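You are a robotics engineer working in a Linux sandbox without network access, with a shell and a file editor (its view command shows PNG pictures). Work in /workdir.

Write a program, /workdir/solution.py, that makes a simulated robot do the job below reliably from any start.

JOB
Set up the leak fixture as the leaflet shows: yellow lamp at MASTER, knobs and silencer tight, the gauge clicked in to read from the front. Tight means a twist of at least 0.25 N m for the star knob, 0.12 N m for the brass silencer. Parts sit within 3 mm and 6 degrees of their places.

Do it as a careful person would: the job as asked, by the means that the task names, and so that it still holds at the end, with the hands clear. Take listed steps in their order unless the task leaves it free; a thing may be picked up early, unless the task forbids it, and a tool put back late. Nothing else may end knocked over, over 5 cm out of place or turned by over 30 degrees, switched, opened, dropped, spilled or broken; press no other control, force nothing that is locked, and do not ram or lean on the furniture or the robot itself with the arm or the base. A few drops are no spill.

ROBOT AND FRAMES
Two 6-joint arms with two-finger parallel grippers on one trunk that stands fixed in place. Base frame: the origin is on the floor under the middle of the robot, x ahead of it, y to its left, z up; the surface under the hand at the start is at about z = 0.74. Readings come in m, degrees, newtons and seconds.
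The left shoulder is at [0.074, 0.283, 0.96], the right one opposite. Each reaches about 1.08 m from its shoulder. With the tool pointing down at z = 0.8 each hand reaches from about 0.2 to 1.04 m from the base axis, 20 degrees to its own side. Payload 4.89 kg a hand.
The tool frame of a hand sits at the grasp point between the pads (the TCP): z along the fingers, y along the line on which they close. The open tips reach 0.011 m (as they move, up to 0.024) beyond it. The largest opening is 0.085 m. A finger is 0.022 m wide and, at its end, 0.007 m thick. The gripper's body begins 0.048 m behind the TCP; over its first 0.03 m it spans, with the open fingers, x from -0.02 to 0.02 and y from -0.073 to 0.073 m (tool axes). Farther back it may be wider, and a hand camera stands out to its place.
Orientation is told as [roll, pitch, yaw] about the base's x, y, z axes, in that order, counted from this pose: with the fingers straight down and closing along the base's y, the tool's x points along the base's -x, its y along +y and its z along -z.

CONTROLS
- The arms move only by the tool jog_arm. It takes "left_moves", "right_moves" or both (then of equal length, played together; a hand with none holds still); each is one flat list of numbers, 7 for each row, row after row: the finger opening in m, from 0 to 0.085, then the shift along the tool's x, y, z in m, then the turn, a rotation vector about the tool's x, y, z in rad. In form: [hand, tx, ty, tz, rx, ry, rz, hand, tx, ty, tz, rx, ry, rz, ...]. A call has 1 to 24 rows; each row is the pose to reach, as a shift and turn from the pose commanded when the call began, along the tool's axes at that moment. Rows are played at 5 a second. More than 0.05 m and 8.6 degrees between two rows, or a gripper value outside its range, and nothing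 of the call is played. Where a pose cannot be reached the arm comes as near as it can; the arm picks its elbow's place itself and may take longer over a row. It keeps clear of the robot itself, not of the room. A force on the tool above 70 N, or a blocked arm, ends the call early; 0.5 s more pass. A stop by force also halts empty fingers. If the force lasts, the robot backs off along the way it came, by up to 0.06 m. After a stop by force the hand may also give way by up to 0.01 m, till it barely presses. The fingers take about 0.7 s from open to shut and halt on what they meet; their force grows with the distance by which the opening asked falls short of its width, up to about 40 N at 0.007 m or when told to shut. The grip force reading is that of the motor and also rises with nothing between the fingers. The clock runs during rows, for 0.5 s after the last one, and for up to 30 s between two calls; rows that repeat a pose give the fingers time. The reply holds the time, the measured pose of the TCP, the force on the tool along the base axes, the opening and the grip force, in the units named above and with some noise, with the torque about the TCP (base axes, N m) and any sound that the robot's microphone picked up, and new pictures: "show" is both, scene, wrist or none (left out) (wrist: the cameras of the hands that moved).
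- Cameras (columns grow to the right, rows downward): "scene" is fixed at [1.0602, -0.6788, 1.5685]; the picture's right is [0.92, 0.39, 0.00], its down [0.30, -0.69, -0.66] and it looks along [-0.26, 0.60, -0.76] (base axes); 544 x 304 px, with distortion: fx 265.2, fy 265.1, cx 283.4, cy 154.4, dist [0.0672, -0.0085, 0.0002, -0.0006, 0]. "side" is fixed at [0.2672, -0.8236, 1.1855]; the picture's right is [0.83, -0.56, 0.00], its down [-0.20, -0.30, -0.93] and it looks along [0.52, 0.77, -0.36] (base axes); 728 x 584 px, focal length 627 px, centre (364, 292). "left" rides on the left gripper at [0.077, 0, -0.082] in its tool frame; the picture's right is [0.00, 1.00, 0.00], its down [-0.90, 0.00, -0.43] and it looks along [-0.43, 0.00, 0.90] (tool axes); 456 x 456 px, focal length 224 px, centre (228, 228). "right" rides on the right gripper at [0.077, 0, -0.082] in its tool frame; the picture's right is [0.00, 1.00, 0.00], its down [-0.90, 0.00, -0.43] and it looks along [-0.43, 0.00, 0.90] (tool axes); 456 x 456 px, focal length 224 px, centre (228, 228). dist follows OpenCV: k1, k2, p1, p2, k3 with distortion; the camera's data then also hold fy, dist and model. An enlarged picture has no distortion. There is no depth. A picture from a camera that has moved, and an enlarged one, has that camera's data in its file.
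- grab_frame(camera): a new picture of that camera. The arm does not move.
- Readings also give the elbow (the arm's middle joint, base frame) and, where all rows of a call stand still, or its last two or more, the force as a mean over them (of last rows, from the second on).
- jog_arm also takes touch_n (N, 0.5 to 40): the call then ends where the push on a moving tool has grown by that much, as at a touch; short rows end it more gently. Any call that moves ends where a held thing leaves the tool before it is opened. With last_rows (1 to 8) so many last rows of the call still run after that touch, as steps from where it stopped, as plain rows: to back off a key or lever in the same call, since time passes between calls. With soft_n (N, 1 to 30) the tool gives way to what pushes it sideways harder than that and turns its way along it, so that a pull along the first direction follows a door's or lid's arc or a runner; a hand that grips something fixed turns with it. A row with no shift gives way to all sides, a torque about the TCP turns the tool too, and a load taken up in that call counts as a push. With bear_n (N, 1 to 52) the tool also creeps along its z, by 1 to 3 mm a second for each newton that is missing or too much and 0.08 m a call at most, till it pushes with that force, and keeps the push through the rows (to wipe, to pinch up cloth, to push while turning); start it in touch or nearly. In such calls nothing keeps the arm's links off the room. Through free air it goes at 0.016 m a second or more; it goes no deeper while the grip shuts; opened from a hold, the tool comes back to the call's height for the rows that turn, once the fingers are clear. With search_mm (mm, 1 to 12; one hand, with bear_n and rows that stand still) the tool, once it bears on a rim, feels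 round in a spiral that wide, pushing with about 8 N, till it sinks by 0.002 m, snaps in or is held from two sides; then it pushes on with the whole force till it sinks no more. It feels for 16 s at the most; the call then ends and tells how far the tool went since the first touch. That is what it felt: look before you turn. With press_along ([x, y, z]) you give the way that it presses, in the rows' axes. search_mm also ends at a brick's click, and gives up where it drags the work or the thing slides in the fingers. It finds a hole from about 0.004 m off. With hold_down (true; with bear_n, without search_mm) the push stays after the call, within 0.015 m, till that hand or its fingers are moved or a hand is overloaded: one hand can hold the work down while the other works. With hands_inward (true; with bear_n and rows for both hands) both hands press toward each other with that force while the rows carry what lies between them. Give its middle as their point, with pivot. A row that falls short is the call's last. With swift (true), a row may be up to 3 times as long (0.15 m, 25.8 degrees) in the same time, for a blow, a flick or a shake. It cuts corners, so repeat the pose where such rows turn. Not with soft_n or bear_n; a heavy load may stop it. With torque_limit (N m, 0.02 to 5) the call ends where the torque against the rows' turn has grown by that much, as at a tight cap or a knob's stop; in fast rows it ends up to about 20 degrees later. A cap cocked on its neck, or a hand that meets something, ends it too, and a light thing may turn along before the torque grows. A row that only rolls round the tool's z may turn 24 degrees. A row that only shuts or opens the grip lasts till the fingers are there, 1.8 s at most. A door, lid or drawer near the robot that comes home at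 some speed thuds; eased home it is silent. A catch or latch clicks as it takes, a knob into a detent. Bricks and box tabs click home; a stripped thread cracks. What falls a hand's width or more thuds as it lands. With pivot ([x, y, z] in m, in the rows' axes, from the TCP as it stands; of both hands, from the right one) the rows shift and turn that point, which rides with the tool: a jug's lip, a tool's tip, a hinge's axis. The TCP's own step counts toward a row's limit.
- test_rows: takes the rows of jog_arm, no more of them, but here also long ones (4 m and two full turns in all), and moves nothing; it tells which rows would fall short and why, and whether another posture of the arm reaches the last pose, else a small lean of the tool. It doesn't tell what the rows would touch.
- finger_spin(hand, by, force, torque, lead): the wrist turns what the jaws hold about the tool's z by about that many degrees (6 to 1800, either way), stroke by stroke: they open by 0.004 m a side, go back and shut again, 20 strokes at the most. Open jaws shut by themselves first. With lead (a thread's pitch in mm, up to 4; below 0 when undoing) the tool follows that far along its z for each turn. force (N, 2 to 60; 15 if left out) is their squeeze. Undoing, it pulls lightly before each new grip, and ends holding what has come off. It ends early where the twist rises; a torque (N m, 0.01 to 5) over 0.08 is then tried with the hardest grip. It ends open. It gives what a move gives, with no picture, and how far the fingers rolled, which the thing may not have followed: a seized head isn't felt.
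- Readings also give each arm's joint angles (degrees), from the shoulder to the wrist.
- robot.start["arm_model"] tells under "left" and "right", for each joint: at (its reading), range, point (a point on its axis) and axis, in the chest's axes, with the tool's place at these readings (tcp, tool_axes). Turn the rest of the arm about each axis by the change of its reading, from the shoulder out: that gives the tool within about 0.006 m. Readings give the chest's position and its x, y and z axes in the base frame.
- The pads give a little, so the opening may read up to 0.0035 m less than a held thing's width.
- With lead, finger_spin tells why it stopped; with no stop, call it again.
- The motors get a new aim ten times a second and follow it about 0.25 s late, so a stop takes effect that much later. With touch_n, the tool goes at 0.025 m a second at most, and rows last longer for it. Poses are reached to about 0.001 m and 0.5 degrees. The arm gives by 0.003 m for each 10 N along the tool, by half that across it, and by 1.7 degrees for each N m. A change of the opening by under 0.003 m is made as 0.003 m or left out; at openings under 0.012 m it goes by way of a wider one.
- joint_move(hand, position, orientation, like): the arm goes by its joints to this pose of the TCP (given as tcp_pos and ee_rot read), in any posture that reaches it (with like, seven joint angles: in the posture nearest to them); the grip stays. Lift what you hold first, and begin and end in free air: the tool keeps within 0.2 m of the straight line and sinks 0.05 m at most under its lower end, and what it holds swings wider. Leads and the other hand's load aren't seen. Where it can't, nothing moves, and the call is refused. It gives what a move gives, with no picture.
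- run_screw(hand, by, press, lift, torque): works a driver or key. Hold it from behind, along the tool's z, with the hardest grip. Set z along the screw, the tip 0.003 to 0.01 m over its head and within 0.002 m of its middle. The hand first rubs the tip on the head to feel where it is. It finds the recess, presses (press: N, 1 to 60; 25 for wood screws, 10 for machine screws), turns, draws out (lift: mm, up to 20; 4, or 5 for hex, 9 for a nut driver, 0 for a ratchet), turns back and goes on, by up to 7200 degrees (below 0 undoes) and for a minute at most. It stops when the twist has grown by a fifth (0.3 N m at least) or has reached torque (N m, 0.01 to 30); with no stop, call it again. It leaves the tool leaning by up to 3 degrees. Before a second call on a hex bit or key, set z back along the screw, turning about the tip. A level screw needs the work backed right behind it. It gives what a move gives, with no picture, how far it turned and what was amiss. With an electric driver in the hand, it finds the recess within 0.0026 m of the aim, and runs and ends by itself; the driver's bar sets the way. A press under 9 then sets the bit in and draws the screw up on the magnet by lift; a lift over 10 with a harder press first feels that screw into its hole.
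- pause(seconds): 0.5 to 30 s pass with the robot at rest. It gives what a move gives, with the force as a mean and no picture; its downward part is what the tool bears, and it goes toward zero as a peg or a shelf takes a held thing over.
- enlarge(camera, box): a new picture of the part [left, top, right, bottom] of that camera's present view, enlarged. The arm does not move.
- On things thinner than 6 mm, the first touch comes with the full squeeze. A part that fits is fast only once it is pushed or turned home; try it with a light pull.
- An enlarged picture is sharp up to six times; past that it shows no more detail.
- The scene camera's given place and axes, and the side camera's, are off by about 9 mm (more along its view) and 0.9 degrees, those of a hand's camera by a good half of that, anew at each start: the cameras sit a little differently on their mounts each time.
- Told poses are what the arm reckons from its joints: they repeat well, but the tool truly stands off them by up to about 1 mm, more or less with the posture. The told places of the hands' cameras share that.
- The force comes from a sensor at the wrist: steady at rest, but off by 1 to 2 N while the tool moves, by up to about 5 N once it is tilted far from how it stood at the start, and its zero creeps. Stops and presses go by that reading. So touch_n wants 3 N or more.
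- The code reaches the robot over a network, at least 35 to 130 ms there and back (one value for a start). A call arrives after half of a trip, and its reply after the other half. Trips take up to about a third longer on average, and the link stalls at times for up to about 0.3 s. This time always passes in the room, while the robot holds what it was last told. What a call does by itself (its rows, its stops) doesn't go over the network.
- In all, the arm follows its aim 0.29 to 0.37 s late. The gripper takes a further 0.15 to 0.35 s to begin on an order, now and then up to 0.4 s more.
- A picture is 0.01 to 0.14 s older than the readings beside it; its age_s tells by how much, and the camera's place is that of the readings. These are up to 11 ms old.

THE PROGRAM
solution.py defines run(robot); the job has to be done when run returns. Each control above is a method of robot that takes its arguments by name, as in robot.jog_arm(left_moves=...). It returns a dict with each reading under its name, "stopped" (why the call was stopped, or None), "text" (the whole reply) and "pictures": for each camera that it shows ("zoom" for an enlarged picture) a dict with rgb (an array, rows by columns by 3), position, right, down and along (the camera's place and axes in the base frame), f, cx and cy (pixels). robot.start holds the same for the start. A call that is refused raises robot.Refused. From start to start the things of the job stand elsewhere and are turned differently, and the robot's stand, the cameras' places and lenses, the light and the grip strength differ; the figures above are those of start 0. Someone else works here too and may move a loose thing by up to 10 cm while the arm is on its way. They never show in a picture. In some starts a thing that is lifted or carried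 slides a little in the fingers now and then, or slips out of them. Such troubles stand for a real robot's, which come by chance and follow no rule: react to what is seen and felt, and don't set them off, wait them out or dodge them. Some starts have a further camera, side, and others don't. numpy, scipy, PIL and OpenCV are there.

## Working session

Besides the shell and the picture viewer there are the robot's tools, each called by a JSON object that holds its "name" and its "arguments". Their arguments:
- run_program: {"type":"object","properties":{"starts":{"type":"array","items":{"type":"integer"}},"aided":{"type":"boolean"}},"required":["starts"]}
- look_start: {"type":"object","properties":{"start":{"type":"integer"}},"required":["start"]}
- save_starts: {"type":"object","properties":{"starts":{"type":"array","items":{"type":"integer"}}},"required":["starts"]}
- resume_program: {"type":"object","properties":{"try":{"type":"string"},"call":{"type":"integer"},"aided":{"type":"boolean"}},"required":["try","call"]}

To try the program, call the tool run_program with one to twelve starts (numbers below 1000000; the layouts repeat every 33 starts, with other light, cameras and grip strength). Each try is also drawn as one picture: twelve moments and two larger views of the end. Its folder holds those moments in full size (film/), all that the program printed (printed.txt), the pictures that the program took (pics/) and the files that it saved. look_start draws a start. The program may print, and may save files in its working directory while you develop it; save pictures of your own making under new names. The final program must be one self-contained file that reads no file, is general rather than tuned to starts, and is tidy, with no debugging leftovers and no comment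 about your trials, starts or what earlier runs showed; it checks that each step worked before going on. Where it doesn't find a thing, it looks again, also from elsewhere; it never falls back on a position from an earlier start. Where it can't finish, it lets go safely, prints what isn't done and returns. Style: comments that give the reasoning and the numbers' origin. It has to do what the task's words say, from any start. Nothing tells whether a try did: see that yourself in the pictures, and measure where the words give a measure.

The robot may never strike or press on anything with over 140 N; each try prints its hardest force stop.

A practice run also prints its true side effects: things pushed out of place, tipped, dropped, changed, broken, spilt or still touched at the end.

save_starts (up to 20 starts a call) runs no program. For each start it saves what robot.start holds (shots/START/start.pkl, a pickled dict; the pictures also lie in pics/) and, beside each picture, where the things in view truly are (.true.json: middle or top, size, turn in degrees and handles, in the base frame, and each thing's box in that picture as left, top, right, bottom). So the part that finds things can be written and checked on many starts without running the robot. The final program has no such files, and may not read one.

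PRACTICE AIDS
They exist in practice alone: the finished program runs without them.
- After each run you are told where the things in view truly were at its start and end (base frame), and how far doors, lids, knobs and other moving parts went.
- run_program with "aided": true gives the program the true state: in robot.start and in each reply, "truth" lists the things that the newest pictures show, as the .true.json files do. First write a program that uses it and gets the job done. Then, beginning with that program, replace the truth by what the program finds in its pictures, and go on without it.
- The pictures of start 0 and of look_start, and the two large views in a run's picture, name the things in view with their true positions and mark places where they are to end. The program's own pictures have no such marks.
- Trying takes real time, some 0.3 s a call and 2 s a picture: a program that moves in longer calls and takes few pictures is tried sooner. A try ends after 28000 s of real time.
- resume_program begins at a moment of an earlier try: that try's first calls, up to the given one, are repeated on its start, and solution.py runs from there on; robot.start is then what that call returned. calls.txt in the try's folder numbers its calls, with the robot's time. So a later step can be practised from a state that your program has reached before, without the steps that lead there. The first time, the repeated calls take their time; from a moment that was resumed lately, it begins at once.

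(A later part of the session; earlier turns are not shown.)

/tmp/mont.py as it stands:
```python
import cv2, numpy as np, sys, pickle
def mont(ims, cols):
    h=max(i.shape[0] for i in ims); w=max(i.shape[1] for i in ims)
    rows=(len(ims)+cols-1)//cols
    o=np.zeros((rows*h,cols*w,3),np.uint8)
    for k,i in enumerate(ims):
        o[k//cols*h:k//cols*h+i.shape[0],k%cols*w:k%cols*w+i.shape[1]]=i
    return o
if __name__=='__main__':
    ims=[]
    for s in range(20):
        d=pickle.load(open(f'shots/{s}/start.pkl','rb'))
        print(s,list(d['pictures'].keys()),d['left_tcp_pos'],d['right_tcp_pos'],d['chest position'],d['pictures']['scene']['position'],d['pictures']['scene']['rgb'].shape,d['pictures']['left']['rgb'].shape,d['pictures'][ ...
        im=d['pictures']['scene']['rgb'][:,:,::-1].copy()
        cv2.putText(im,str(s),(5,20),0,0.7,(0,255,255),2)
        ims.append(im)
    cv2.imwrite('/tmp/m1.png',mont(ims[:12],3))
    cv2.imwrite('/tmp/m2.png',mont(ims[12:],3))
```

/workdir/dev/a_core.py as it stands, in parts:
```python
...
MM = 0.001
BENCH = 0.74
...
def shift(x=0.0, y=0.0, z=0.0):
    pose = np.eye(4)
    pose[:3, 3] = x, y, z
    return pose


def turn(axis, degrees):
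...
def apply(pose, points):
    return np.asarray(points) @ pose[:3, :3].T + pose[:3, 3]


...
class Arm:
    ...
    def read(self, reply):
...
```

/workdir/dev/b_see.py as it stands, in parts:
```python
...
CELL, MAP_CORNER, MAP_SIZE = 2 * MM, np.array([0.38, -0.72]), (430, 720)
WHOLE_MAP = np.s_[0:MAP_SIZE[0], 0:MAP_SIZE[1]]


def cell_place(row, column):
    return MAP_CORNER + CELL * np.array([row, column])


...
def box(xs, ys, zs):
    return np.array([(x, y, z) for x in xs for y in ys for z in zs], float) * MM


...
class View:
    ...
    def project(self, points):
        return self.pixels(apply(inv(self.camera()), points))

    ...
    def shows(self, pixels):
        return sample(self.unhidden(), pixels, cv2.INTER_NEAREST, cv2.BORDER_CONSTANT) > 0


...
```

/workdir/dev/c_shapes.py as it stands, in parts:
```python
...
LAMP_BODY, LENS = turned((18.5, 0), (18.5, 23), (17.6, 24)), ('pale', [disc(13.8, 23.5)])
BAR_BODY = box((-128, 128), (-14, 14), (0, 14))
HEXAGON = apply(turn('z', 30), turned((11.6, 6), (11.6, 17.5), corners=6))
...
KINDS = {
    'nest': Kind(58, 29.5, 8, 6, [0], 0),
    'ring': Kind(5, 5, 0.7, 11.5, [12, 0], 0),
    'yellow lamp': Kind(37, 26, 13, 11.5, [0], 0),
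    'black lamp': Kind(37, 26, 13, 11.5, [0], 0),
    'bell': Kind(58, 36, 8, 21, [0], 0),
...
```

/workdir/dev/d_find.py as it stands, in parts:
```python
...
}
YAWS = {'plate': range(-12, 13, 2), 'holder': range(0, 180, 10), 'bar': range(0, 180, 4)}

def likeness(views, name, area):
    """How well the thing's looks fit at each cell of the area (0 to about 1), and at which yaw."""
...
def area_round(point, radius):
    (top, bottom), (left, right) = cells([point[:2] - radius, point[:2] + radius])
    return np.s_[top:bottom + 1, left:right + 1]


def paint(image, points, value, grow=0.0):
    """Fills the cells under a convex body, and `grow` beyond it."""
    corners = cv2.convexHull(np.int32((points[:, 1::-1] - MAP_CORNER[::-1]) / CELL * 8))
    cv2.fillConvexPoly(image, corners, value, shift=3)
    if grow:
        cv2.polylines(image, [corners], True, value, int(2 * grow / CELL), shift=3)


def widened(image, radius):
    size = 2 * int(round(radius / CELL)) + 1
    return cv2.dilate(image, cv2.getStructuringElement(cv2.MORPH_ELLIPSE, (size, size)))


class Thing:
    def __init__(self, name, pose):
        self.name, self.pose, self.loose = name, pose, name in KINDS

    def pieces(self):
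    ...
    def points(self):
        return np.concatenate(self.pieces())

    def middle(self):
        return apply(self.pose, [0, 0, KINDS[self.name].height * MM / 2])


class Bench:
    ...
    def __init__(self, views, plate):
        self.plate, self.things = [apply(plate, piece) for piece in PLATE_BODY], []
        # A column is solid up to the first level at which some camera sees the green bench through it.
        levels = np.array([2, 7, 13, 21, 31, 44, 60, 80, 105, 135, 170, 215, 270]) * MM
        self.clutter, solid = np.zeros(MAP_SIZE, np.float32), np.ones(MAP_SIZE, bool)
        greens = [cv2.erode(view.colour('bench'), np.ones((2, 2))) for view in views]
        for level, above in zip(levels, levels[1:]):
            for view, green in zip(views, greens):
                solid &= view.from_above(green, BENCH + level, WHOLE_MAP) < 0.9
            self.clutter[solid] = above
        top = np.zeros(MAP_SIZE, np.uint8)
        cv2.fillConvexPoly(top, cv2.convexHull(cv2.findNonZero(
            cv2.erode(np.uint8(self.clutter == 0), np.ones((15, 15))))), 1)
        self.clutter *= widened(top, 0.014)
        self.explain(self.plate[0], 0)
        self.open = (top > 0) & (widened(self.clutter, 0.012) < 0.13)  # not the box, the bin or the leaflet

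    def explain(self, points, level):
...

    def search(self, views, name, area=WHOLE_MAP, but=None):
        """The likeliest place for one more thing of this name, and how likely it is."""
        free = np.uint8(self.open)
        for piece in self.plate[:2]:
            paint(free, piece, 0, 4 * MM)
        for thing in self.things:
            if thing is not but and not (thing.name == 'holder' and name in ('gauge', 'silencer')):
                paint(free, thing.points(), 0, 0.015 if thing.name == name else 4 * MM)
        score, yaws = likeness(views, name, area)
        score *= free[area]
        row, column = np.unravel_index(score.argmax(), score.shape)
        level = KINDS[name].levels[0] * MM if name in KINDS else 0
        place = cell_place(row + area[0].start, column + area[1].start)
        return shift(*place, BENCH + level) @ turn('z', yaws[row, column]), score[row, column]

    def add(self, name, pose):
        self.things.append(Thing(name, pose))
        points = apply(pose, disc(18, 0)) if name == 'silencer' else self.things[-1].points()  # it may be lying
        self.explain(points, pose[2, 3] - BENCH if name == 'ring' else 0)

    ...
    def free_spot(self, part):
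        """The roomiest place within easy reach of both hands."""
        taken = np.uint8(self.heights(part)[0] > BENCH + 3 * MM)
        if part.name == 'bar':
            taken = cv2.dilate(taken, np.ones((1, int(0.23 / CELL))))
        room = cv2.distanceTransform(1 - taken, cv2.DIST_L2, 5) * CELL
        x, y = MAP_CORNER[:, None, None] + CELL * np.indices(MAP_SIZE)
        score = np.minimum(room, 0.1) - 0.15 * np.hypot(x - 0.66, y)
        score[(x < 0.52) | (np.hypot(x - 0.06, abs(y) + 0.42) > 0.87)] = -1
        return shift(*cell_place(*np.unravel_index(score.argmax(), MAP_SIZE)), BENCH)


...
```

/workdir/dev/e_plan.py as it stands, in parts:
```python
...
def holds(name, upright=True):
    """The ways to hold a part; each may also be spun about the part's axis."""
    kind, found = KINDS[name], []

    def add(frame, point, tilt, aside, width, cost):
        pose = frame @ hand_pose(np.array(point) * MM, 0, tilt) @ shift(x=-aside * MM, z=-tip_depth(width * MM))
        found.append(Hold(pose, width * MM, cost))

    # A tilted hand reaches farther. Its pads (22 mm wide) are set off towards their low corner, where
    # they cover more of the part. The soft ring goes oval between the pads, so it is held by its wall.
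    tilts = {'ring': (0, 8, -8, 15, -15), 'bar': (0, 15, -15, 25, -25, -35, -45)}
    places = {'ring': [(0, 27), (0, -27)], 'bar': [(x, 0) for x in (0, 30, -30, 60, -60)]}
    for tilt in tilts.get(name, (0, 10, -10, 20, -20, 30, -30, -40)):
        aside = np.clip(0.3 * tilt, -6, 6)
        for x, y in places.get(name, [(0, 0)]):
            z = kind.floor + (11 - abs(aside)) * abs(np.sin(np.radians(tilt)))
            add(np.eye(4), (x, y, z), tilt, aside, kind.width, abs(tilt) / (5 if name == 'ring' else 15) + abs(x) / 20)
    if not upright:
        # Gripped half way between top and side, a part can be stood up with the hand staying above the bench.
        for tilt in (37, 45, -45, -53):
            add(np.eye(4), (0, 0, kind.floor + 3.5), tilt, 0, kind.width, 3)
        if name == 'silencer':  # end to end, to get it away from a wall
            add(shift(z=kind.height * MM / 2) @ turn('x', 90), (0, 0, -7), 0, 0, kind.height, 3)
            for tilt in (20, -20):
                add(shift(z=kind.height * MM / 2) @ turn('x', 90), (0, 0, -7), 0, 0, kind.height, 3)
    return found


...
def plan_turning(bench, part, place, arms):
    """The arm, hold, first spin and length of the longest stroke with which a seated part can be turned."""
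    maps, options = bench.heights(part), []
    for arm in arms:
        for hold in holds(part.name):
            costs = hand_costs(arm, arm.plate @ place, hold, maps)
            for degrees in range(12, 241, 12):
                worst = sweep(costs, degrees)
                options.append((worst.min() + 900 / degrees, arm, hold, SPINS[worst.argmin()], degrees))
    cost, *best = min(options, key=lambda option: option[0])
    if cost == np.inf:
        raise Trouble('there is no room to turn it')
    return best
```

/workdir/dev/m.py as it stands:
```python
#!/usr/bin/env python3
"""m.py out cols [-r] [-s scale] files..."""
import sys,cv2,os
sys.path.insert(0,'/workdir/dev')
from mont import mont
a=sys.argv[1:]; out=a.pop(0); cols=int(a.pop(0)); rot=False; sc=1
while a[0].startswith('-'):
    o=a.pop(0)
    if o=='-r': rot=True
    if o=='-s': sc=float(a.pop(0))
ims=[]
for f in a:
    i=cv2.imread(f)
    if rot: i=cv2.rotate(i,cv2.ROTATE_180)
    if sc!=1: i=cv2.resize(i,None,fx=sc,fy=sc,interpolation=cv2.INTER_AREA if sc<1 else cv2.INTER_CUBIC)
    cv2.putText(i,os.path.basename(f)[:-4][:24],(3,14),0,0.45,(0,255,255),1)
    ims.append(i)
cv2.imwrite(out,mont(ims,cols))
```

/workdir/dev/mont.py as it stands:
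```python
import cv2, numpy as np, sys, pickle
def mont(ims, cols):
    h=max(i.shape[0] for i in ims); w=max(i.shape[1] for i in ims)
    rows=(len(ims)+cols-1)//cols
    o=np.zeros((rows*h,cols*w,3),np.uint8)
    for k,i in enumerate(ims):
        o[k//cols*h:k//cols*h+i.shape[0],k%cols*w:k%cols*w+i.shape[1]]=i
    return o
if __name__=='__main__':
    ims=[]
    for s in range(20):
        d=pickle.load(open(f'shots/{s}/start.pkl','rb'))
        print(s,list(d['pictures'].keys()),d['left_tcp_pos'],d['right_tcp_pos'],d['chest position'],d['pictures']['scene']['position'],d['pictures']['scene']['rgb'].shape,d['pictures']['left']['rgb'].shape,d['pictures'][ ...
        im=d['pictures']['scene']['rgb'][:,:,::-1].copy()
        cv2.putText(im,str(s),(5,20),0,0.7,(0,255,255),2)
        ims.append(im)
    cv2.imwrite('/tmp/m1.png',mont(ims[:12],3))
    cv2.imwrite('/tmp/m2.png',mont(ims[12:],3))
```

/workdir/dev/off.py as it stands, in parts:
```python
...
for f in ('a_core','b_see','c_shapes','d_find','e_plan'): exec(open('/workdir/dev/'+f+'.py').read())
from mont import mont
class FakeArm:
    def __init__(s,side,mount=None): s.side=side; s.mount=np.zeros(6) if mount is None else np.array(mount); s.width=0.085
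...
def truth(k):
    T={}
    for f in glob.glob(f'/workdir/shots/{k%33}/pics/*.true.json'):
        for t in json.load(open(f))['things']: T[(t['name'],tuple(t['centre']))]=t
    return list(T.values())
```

View /tmp/b.png

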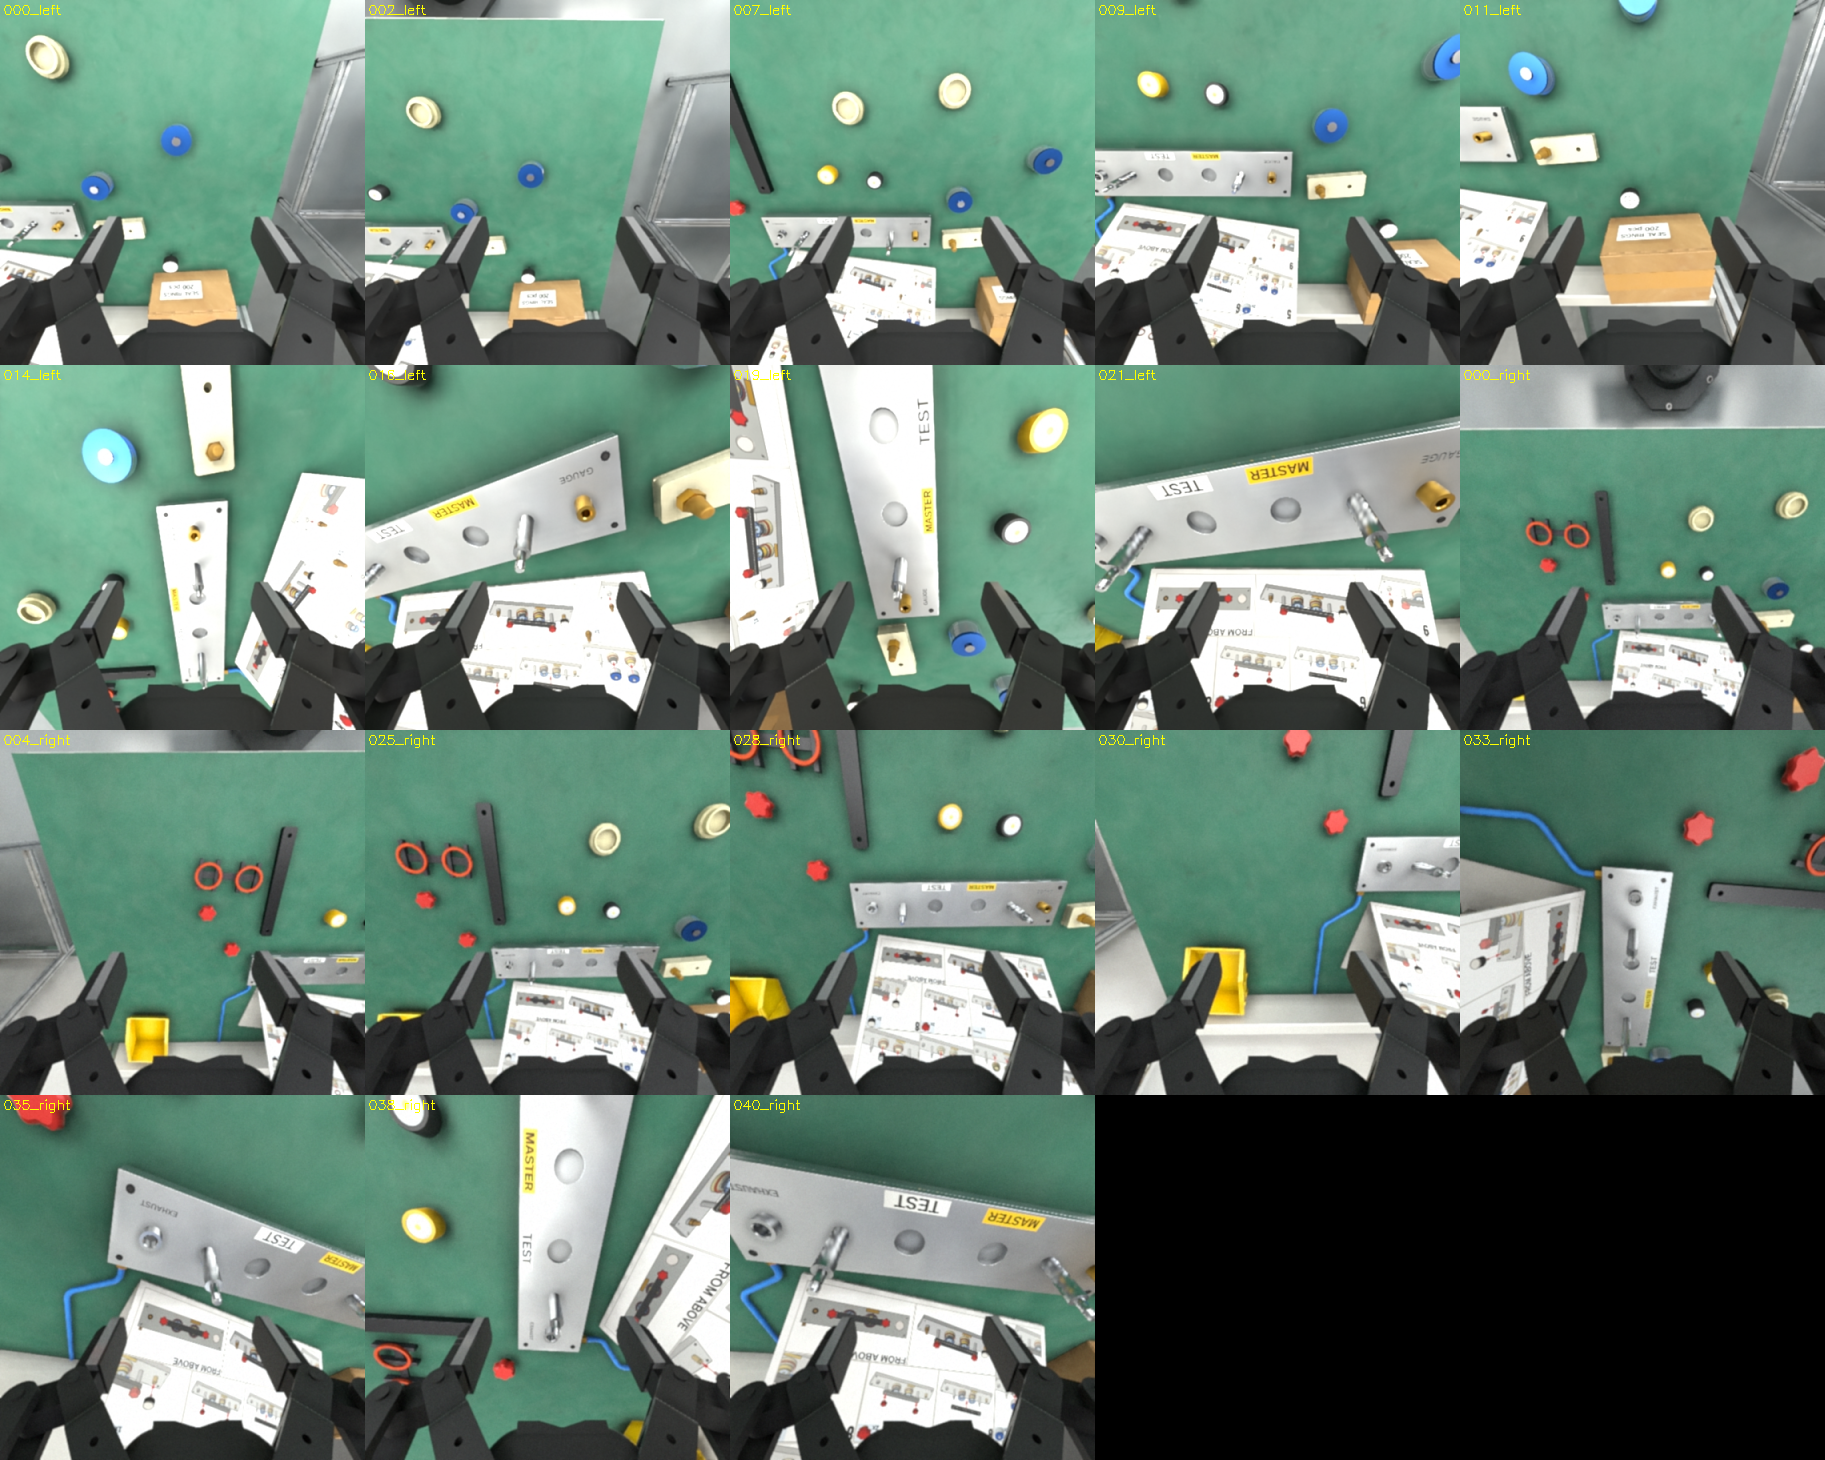

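```bash
cd /workdir/dev; cat > t10.py <<'E'
from off import *
import collections
D=collections.defaultdict(list)
for k in range(20):
    for t in truth(k): D[t['name']].append((k,t))
for n,L in D.items():
    C=np.array([t['centre'] for k,t in L])
    print(n,len(L),C.min(0),C.max(0),L[0][1].get('size'))
for n in ('pressure gauge','brass silencer','fittings holder'):
    print(n); print([(k,t['centre'],t.get('yaw'),t.get('tilt')) for k,t in D[n]])
E
python3 t10.py; ./m.py /tmp/b.png 4 -s 0.62 ../shots/{0,1,2,3,4,5,6,7,8,9,10,11,12,13,14,15,16,17,18,19}/pics/000_side.png 2>&1 | tail -1; ls ../shots/*/pics/000_side.png
```

```text
nylon nest 40 [ 0.498 -0.087  0.755] [0.852 0.409 0.755] [0.058, 0.058, 0.03]
seal ring 40 [ 0.618 -0.489  0.754] [ 0.759 -0.135  0.754] [0.06, 0.06, 0.005]
master marker lamp 20 [ 0.714 -0.28   0.753] [0.816 0.06  0.753] [0.037, 0.037, 0.026]
test bell 40 [ 0.629 -0.084  0.758] [1.071 0.581 0.758] [0.058, 0.058, 0.036]
marker lamp 20 [ 0.74  -0.142  0.753] [0.834 0.167 0.753] [0.037, 0.037, 0.026]
clamp bar 20 [ 0.562 -0.281  0.747] [0.716 0.115 0.747] [0.256, 0.028, 0.014]
star knob 40 [ 0.707 -0.514  0.752] [ 1.038 -0.216  0.752] [0.037, 0.037, 0.024]
pressure gauge 20 [0.8   0.237 0.761] [1.032 0.503 0.767] [0.042, 0.042, 0.042]
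brass silencer 20 [0.811 0.133 0.751] [0.987 0.369 0.773] [0.022, 0.022, 0.038]
seal rest 19 [ 0.621 -0.442  0.746] [ 0.749 -0.178  0.746] [0.134, 0.07, 0.012]
fittings holder 8 [0.8   0.209 0.75 ] [0.918 0.362 0.75 ] [0.12, 0.05, 0.02]
pressure gauge
[(0, [0.809, 0.294, 0.767], -39.0, 0), (1, [0.865, 0.237, 0.767], -22.0, 0), (2, [0.806, 0.335, 0.767], -16.0, 0), (3, [0.991, 0.43, 0.761], -48.0, 0), (4, [0.8, 0.425, 0.761], -1.0, 0), (5, [1.01, 0.37, 0.767], -41.0, 0), (6, [0.891, 0.298, 0.767], 8.0, 0), (7, [0.88, 0.278, 0.767], -25.0, 0), (8, [0.928, 0.368, 0.761], -108.0, 0), (9, [1.018, 0.39, 0.761], -39.0, 0), (10, [0.922, 0.389, 0.767], -27.0, 0), (11, [0.866, 0.266, 0.767], -35.0, 0), (12, [0.869, 0.503, 0.761], 165.0, 0), (13, [1.032, 0.411, 0.761], -102.0, 0), (14, [1.015, 0.446, 0.761], -29.0, 0), (15, [0.946, 0.252, 0.767], -2.0, 0), (16, [0.982, 0.43, 0.767], -38.0, 0), (17, [0.887, 0.417, 0.761], 83.0, 0), (18, [0.897, 0.341, 0.761], 73.0, 0), (19, [0.919, 0.289, 0.767], -10.0, 0)]
brass silencer
[(0, [0.91, 0.185, 0.751], 162.0, 90), (1, [0.863, 0.173, 0.773], -92.0, 0), (2, [0.811, 0.271, 0.773], -86.0, 0), (3, [0.95, 0.275, 0.773], -118.0, 0), (4, [0.935, 0.357, 0.773], -91.0, 0), (5, [0.987, 0.311, 0.773], -111.0, 0), (6, [0.921, 0.242, 0.773], -62.0, 0), (7, [0.875, 0.214, 0.773], -95.0, 0), (8, [0.886, 0.225, 0.773], -104.0, 0), (9, [0.921, 0.227, 0.773], -85.0, 0), (10, [0.914, 0.326, 0.773], -97.0, 0), (11, [0.849, 0.204, 0.773], -105.0, 0), (12, [0.896, 0.353, 0.773], -84.0, 0), (13, [0.873, 0.255, 0.773], -86.0, 0), (14, [0.938, 0.273, 0.773], -63.0, 0), (15, [0.911, 0.133, 0.751], 0.0, 90), (16, [0.962, 0.369, 0.773], -108.0, 0), (17, [0.812, 0.258, 0.773], -97.0, 0), (18, [0.978, 0.263, 0.773], -85.0, 0), (19, [0.93, 0.226, 0.773], -80.0, 0)]
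fittings holder
[(0, [0.8, 0.268, 0.75], -109.0, 0), (1, [0.864, 0.209, 0.75], -92.0, 0), (7, [0.878, 0.25, 0.75], -95.0, 0), (9, [0.918, 0.263, 0.75], -85.0, 0), (10, [0.918, 0.362, 0.75], -97.0, 0), (11, [0.858, 0.239, 0.75], -105.0, 0), (13, [0.87, 0.291, 0.75], -86.0, 0), (17, [0.817, 0.294, 0.75], -97.0, 0)]
../shots/0/pics/000_side.png
../shots/1/pics/000_side.png
../shots/10/pics/000_side.png
../shots/11/pics/000_side.png
../shots/12/pics/000_side.png
../shots/13/pics/000_side.png
../shots/14/pics/000_side.png
../shots/15/pics/000_side.png
../shots/16/pics/000_side.png
../shots/17/pics/000_side.png
../shots/18/pics/000_side.png
../shots/19/pics/000_side.png
../shots/2/pics/000_side.png
../shots/3/pics/000_side.png
../shots/4/pics/000_side.png
../shots/5/pics/000_side.png
../shots/6/pics/000_side.png
../shots/7/pics/000_side.png
../shots/8/pics/000_side.png
../shots/9/pics/000_side.png
```

```bash
cd /workdir/dev; ./m.py /tmp/b.png 3 -s 0.85 ../shots/{3,9,13,14,16,18}/pics/000_side.png
```

```text
(no output)
```

View /tmp/b.png

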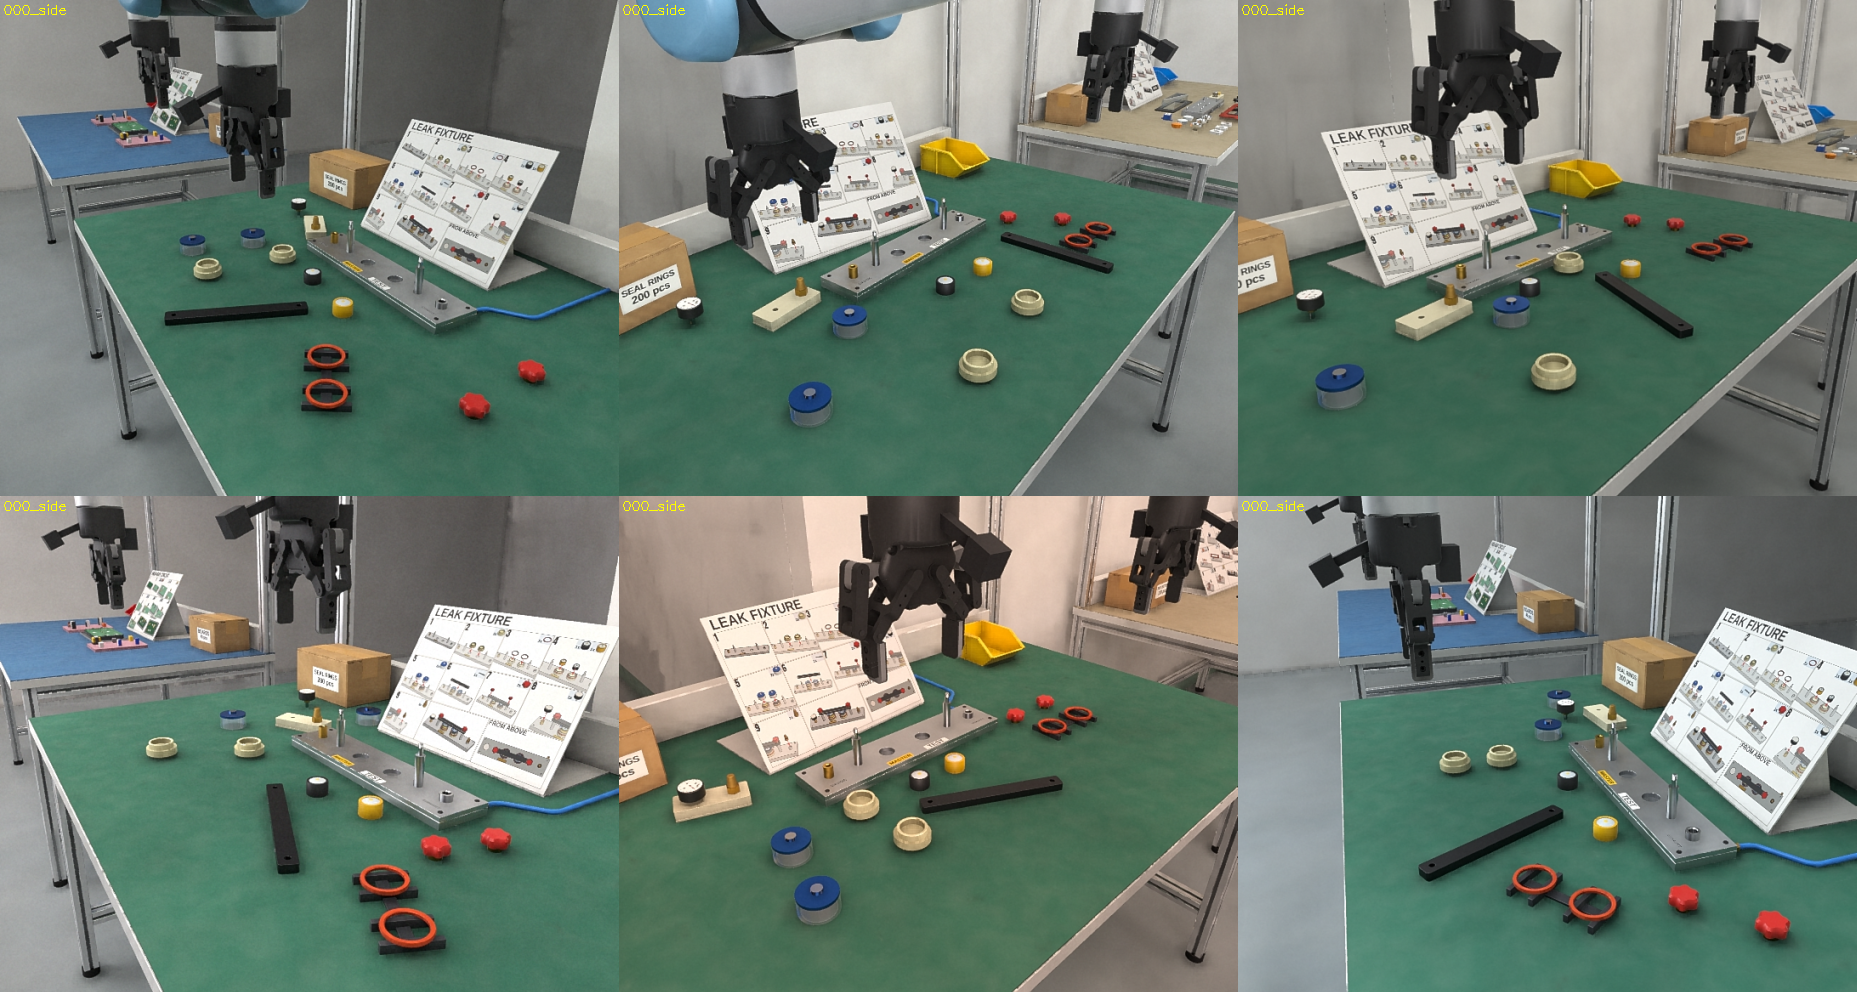

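```bash
cd /workdir/dev; python3 - <<'E'
import re
s=open('d_find.py').read()
s=s.replace('''        self.name, self.pose, self.loose = name, pose, name in KINDS
''','''        self.name, self.pose, self.loose = name, pose, True
''')
s=s.replace('''        return apply(self.pose, [0, 0, KINDS[self.name].height * MM / 2])
''','''        return apply(self.pose, [0, 0, KINDS[self.name].height * MM / 2 if self.name in KINDS else 0])

    def radius(self):
        return np.linalg.norm(self.points() - self.middle(), axis=1).max()
''')
s=s.replace('''        self.open = (top > 0) & (widened(self.clutter, 0.012) < 0.13)  # not the box, the bin or the leaflet
''','''        # The box, the bin and the leaflet are both tall and wide; no part is looked for on them.
        bulky = widened(1 - widened(np.uint8(self.clutter < 0.07), 0.04), 0.04)
        self.open = top & (1 - bulky) & (np.hypot(MAP_X - 0.06, abs(MAP_Y) - 0.42) < 1.06)
        self.mistakes = []  # (name, place) of likenesses that a close look has shown to be something else
''')
a=s.index("    def search(self"); b=s.index("    def add(self")
s=s[:a]+'''    def search(self, views, name, part=None, radius=0.12):
        """The likeliest place for one more thing of this name, or for a known part that has moved by up to the
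        radius, and how likely it is."""
        free, area = self.open.copy(), WHOLE_MAP
        if part:
            x, y, _ = part.middle()
            free &= np.hypot(MAP_X - x, MAP_Y - y) < radius
            area = area_round(part.middle(), radius + part.radius() + 0.02)
        for piece in self.plate[:2]:
            paint(free, piece, 0, 4 * MM)
        for thing in self.things:
            if thing is not part and {thing.name, name} not in ({'holder', 'gauge'}, {'holder', 'silencer'}):
                paint(free, thing.points(), 0, 0.015 if thing.name == name else 4 * MM)
        for mistaken, place in self.mistakes:
            if mistaken == name:
                free[area_round(place, 0.015)] = 0
        score, yaws = likeness(views, name, area)
        score *= free[area]
        row, column = np.unravel_index(score.argmax(), score.shape)
        level = KINDS[name].levels[0] * MM if name in KINDS else 0
        place = cell_place(row + area[0].start, column + area[1].start)
        return shift(*place, BENCH + level) @ turn('z', yaws[row, column]), score[row, column]

    def refresh(self, view):
        """Follows the loose things that are no longer where this picture should show them."""
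        for thing in self.things:
            if thing.loose and view.shows(view.project(thing.points())).mean() > 0.7:
                there = self.search([view], thing.name, thing, 0.01)[1]
                pose, score = self.search([view], thing.name, thing) if there < 0.4 else (None, 0)
                if score > max(LIKELY, 2 * there):
                    note('moved', thing.name, thing.pose[:3, 3], pose[:3, 3], there, score)
                    thing.pose = pose

'''+s[b:]
s=s.replace("        x, y = MAP_CORNER[:, None, None] + CELL * np.indices(MAP_SIZE)\n        score = np.minimum(room, 0.1) - 0.15 * np.hypot(x - 0.66, y)\n        score[(x < 0.52) | (np.hypot(x - 0.06, abs(y) + 0.42) > 0.87)] = -1\n",
"        score = np.minimum(room, 0.1) - 0.15 * np.hypot(MAP_X - 0.66, MAP_Y)\n        score[(MAP_X < 0.52) | (np.hypot(MAP_X - 0.06, abs(MAP_Y) + 0.42) > 0.87)] = -1\n")
s=s.replace("YAWS = {","LIKELY = 0.4  # a thing in plain view scores about 0.9, the bare bench and other things under 0.2\nYAWS = {")
open('d_find.py','w').write(s)
s=open('b_see.py').read()
s=s.replace("WHOLE_MAP = np.s_[0:MAP_SIZE[0], 0:MAP_SIZE[1]]\n","WHOLE_MAP = np.s_[0:MAP_SIZE[0], 0:MAP_SIZE[1]]\nMAP_X, MAP_Y = MAP_CORNER[:, None, None] + CELL * np.indices(MAP_SIZE)\n")
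open('b_see.py','w').write(s)
s=open('c_shapes.py').read()
s=s.replace("BAR_BODY = box((-128, 128), (-14, 14), (0, 14))","BAR_BODY = box(range(-128, 129, 16), (-14, 14), (0, 14))")
open('c_shapes.py','w').write(s)
s=open('e_plan.py').read()
s=s.replace('''            add(shift(z=kind.height * MM / 2) @ turn('x', 90), (0, 0, -7), 0, 0, kind.height, 3)
            for tilt in (20, -20):
                add(shift(z=kind.height * MM / 2) @ turn('x', 90), (0, 0, -7), 0, 0, kind.height, 3)
''','''            for tilt in (0, 20, -20):
                add(shift(z=kind.height * MM / 2) @ turn('x', 90), (0, 0, -7), tilt, 0, kind.height, 3 + abs(tilt) / 20)
''')
s=s.replace("range(12, 241, 12)","range(12, 169, 12)")
open('e_plan.py','w').write(s)
s=open('off.py').read()
s=s.replace('from mont import mont','from mont import mont\nnote=print')
open('off.py','w').write(s)
E
python3 t9.py | grep -v cost | grep -v turning
```

```text
START 3
bench 1.0426557064056396
   bar 1.04 clamp bar 1 next 0.0 [0.622 0.012]
   bell 1.04 test bell 3 next 1.03 [0.794 0.308]
   bell 1.03 test bell 2 next 0.26 [ 1.054 -0.238]
   ring 1.09 seal ring 1 next 1.08 [ 0.636 -0.268]
   ring 1.08 seal ring 1 next 0.55 [ 0.678 -0.24 ]
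   knob 1.02 star knob 4 next 1.02 [ 0.926 -0.378]
   knob 1.02 star knob 3 next 0.42 [ 0.654 -0.238]
   yellow lamp 1.09 master marker lamp 1 next 0.46 [0.968 0.284]
   black lamp 1.15 marker lamp 1 next 0.68 [0.996 0.436]
   holder 1.1 brass silencer 37 next 0.0 [0.966 0.308]
   nest 1.03 nylon nest 2 next 1.02 [0.808 0.19 ]
   nest 1.02 nylon nest 4 next 0.59 [1.086 0.252]
   gauge 0.98 pressure gauge 2 next 0.82 [ 0.838 -0.682]
   silencer 1.1 brass silencer 1 next 0.59 [ 0.784 -0.052]
      [0.66 0.   0.74] 0.0
      [0.66 0.   0.74] 0.0
START 5
bench 0.6816778182983398
   bar 1.02 clamp bar 1 next 0.0 [0.634 0.098]
   bell 1.04 test bell 2 next 1.03 [0.82  0.242]
   bell 1.03 test bell 2 next 0.28 [ 1.002 -0.24 ]
   ring 1.1 seal ring 1 next 1.09 [ 0.76  -0.246]
   ring 1.09 seal ring 1 next 0.54 [ 0.748 -0.198]
   knob 1.02 star knob 4 next 1.02 [ 0.908 -0.322]
   knob 1.02 star knob 4 next 0.38 [ 0.726 -0.24 ]
   yellow lamp 1.1 master marker lamp 1 next 0.49 [0.992 0.328]
   black lamp 1.16 marker lamp 1 next 0.67 [1.022 0.372]
   holder 0.98 pressure gauge 33 next 0.0 [0.99  0.344]
   nest 1.05 nylon nest 2 next 1.02 [0.802 0.342]
   nest 1.02 nylon nest 2 next 0.63 [ 1.008 -0.168]
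   gauge 1.09 pressure gauge 6 next 0.9 [0.816 0.684]
   silencer 1.1 brass silencer 1 next 0.91 [1.08  0.492]
      [0.66 0.   0.74] 0.0
START 9
bench 0.8252480030059814
   bar 1.04 clamp bar 2 next 0.0 [ 0.646 -0.238]
   bell 1.03 test bell 2 next 0.96 [0.792 0.234]
   bell 0.96 test bell 2 next 0.25 [ 0.98  -0.266]
   ring 1.1 seal ring 2 next 1.09 [ 0.624 -0.306]
   ring 1.09 seal ring 1 next 0.56 [ 0.6  -0.35]
   knob 1.03 star knob 5 next 1.02 [ 0.812 -0.32 ]
   knob 1.02 star knob 4 next 0.43 [ 0.596 -0.368]
   yellow lamp 0.83 master marker lamp 1 next 0.45 [0.92  0.244]
   black lamp 1.14 marker lamp 0 next 0.75 [1.024 0.392]
   holder 1.11 fittings holder 1 next 0.0 [0.918 0.264]
   nest 1.04 nylon nest 2 next 1.03 [ 0.58 -0.01]
   nest 1.03 nylon nest 4 next 0.83 [1.048 0.39 ]
   gauge 0.89 pressure gauge 2 next 0.57 [0.632 0.634]
   silencer 1.1 brass silencer 1 next 0.92 [1.08  0.442]
      [0.66 0.   0.74] 0.0
START 15
bench 0.7812821865081787
   bar 1.03 clamp bar 2 next 0.0 [ 0.564 -0.282]
   bell 1.03 test bell 1 next 1.03 [0.788 0.268]
   bell 1.03 test bell 1 next 0.25 [ 0.998 -0.322]
   ring 1.1 seal ring 1 next 1.09 [ 0.752 -0.488]
   ring 1.09 seal ring 1 next 0.53 [ 0.856 -0.478]
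   knob 1.03 star knob 6 next 1.02 [ 0.836 -0.442]
   knob 1.02 star knob 4 next 0.4 [ 0.746 -0.454]
   yellow lamp 1.1 master marker lamp 1 next 0.19 [0.906 0.12 ]
   black lamp 1.17 marker lamp 1 next 0.77 [0.954 0.252]
   holder 1.02 pressure gauge 30 next 0.0 [0.948 0.222]
   nest 1.04 nylon nest 3 next 1.02 [0.766 0.176]
   nest 1.02 nylon nest 1 next 0.63 [ 1.03  -0.168]
   gauge 1.05 pressure gauge 4 next 0.51 [0.804 0.582]
   silencer 1.05 brass silencer 9 next 0.82 [1.078 0.396]
      [ 0.66  -0.019  0.751] 90.0
```

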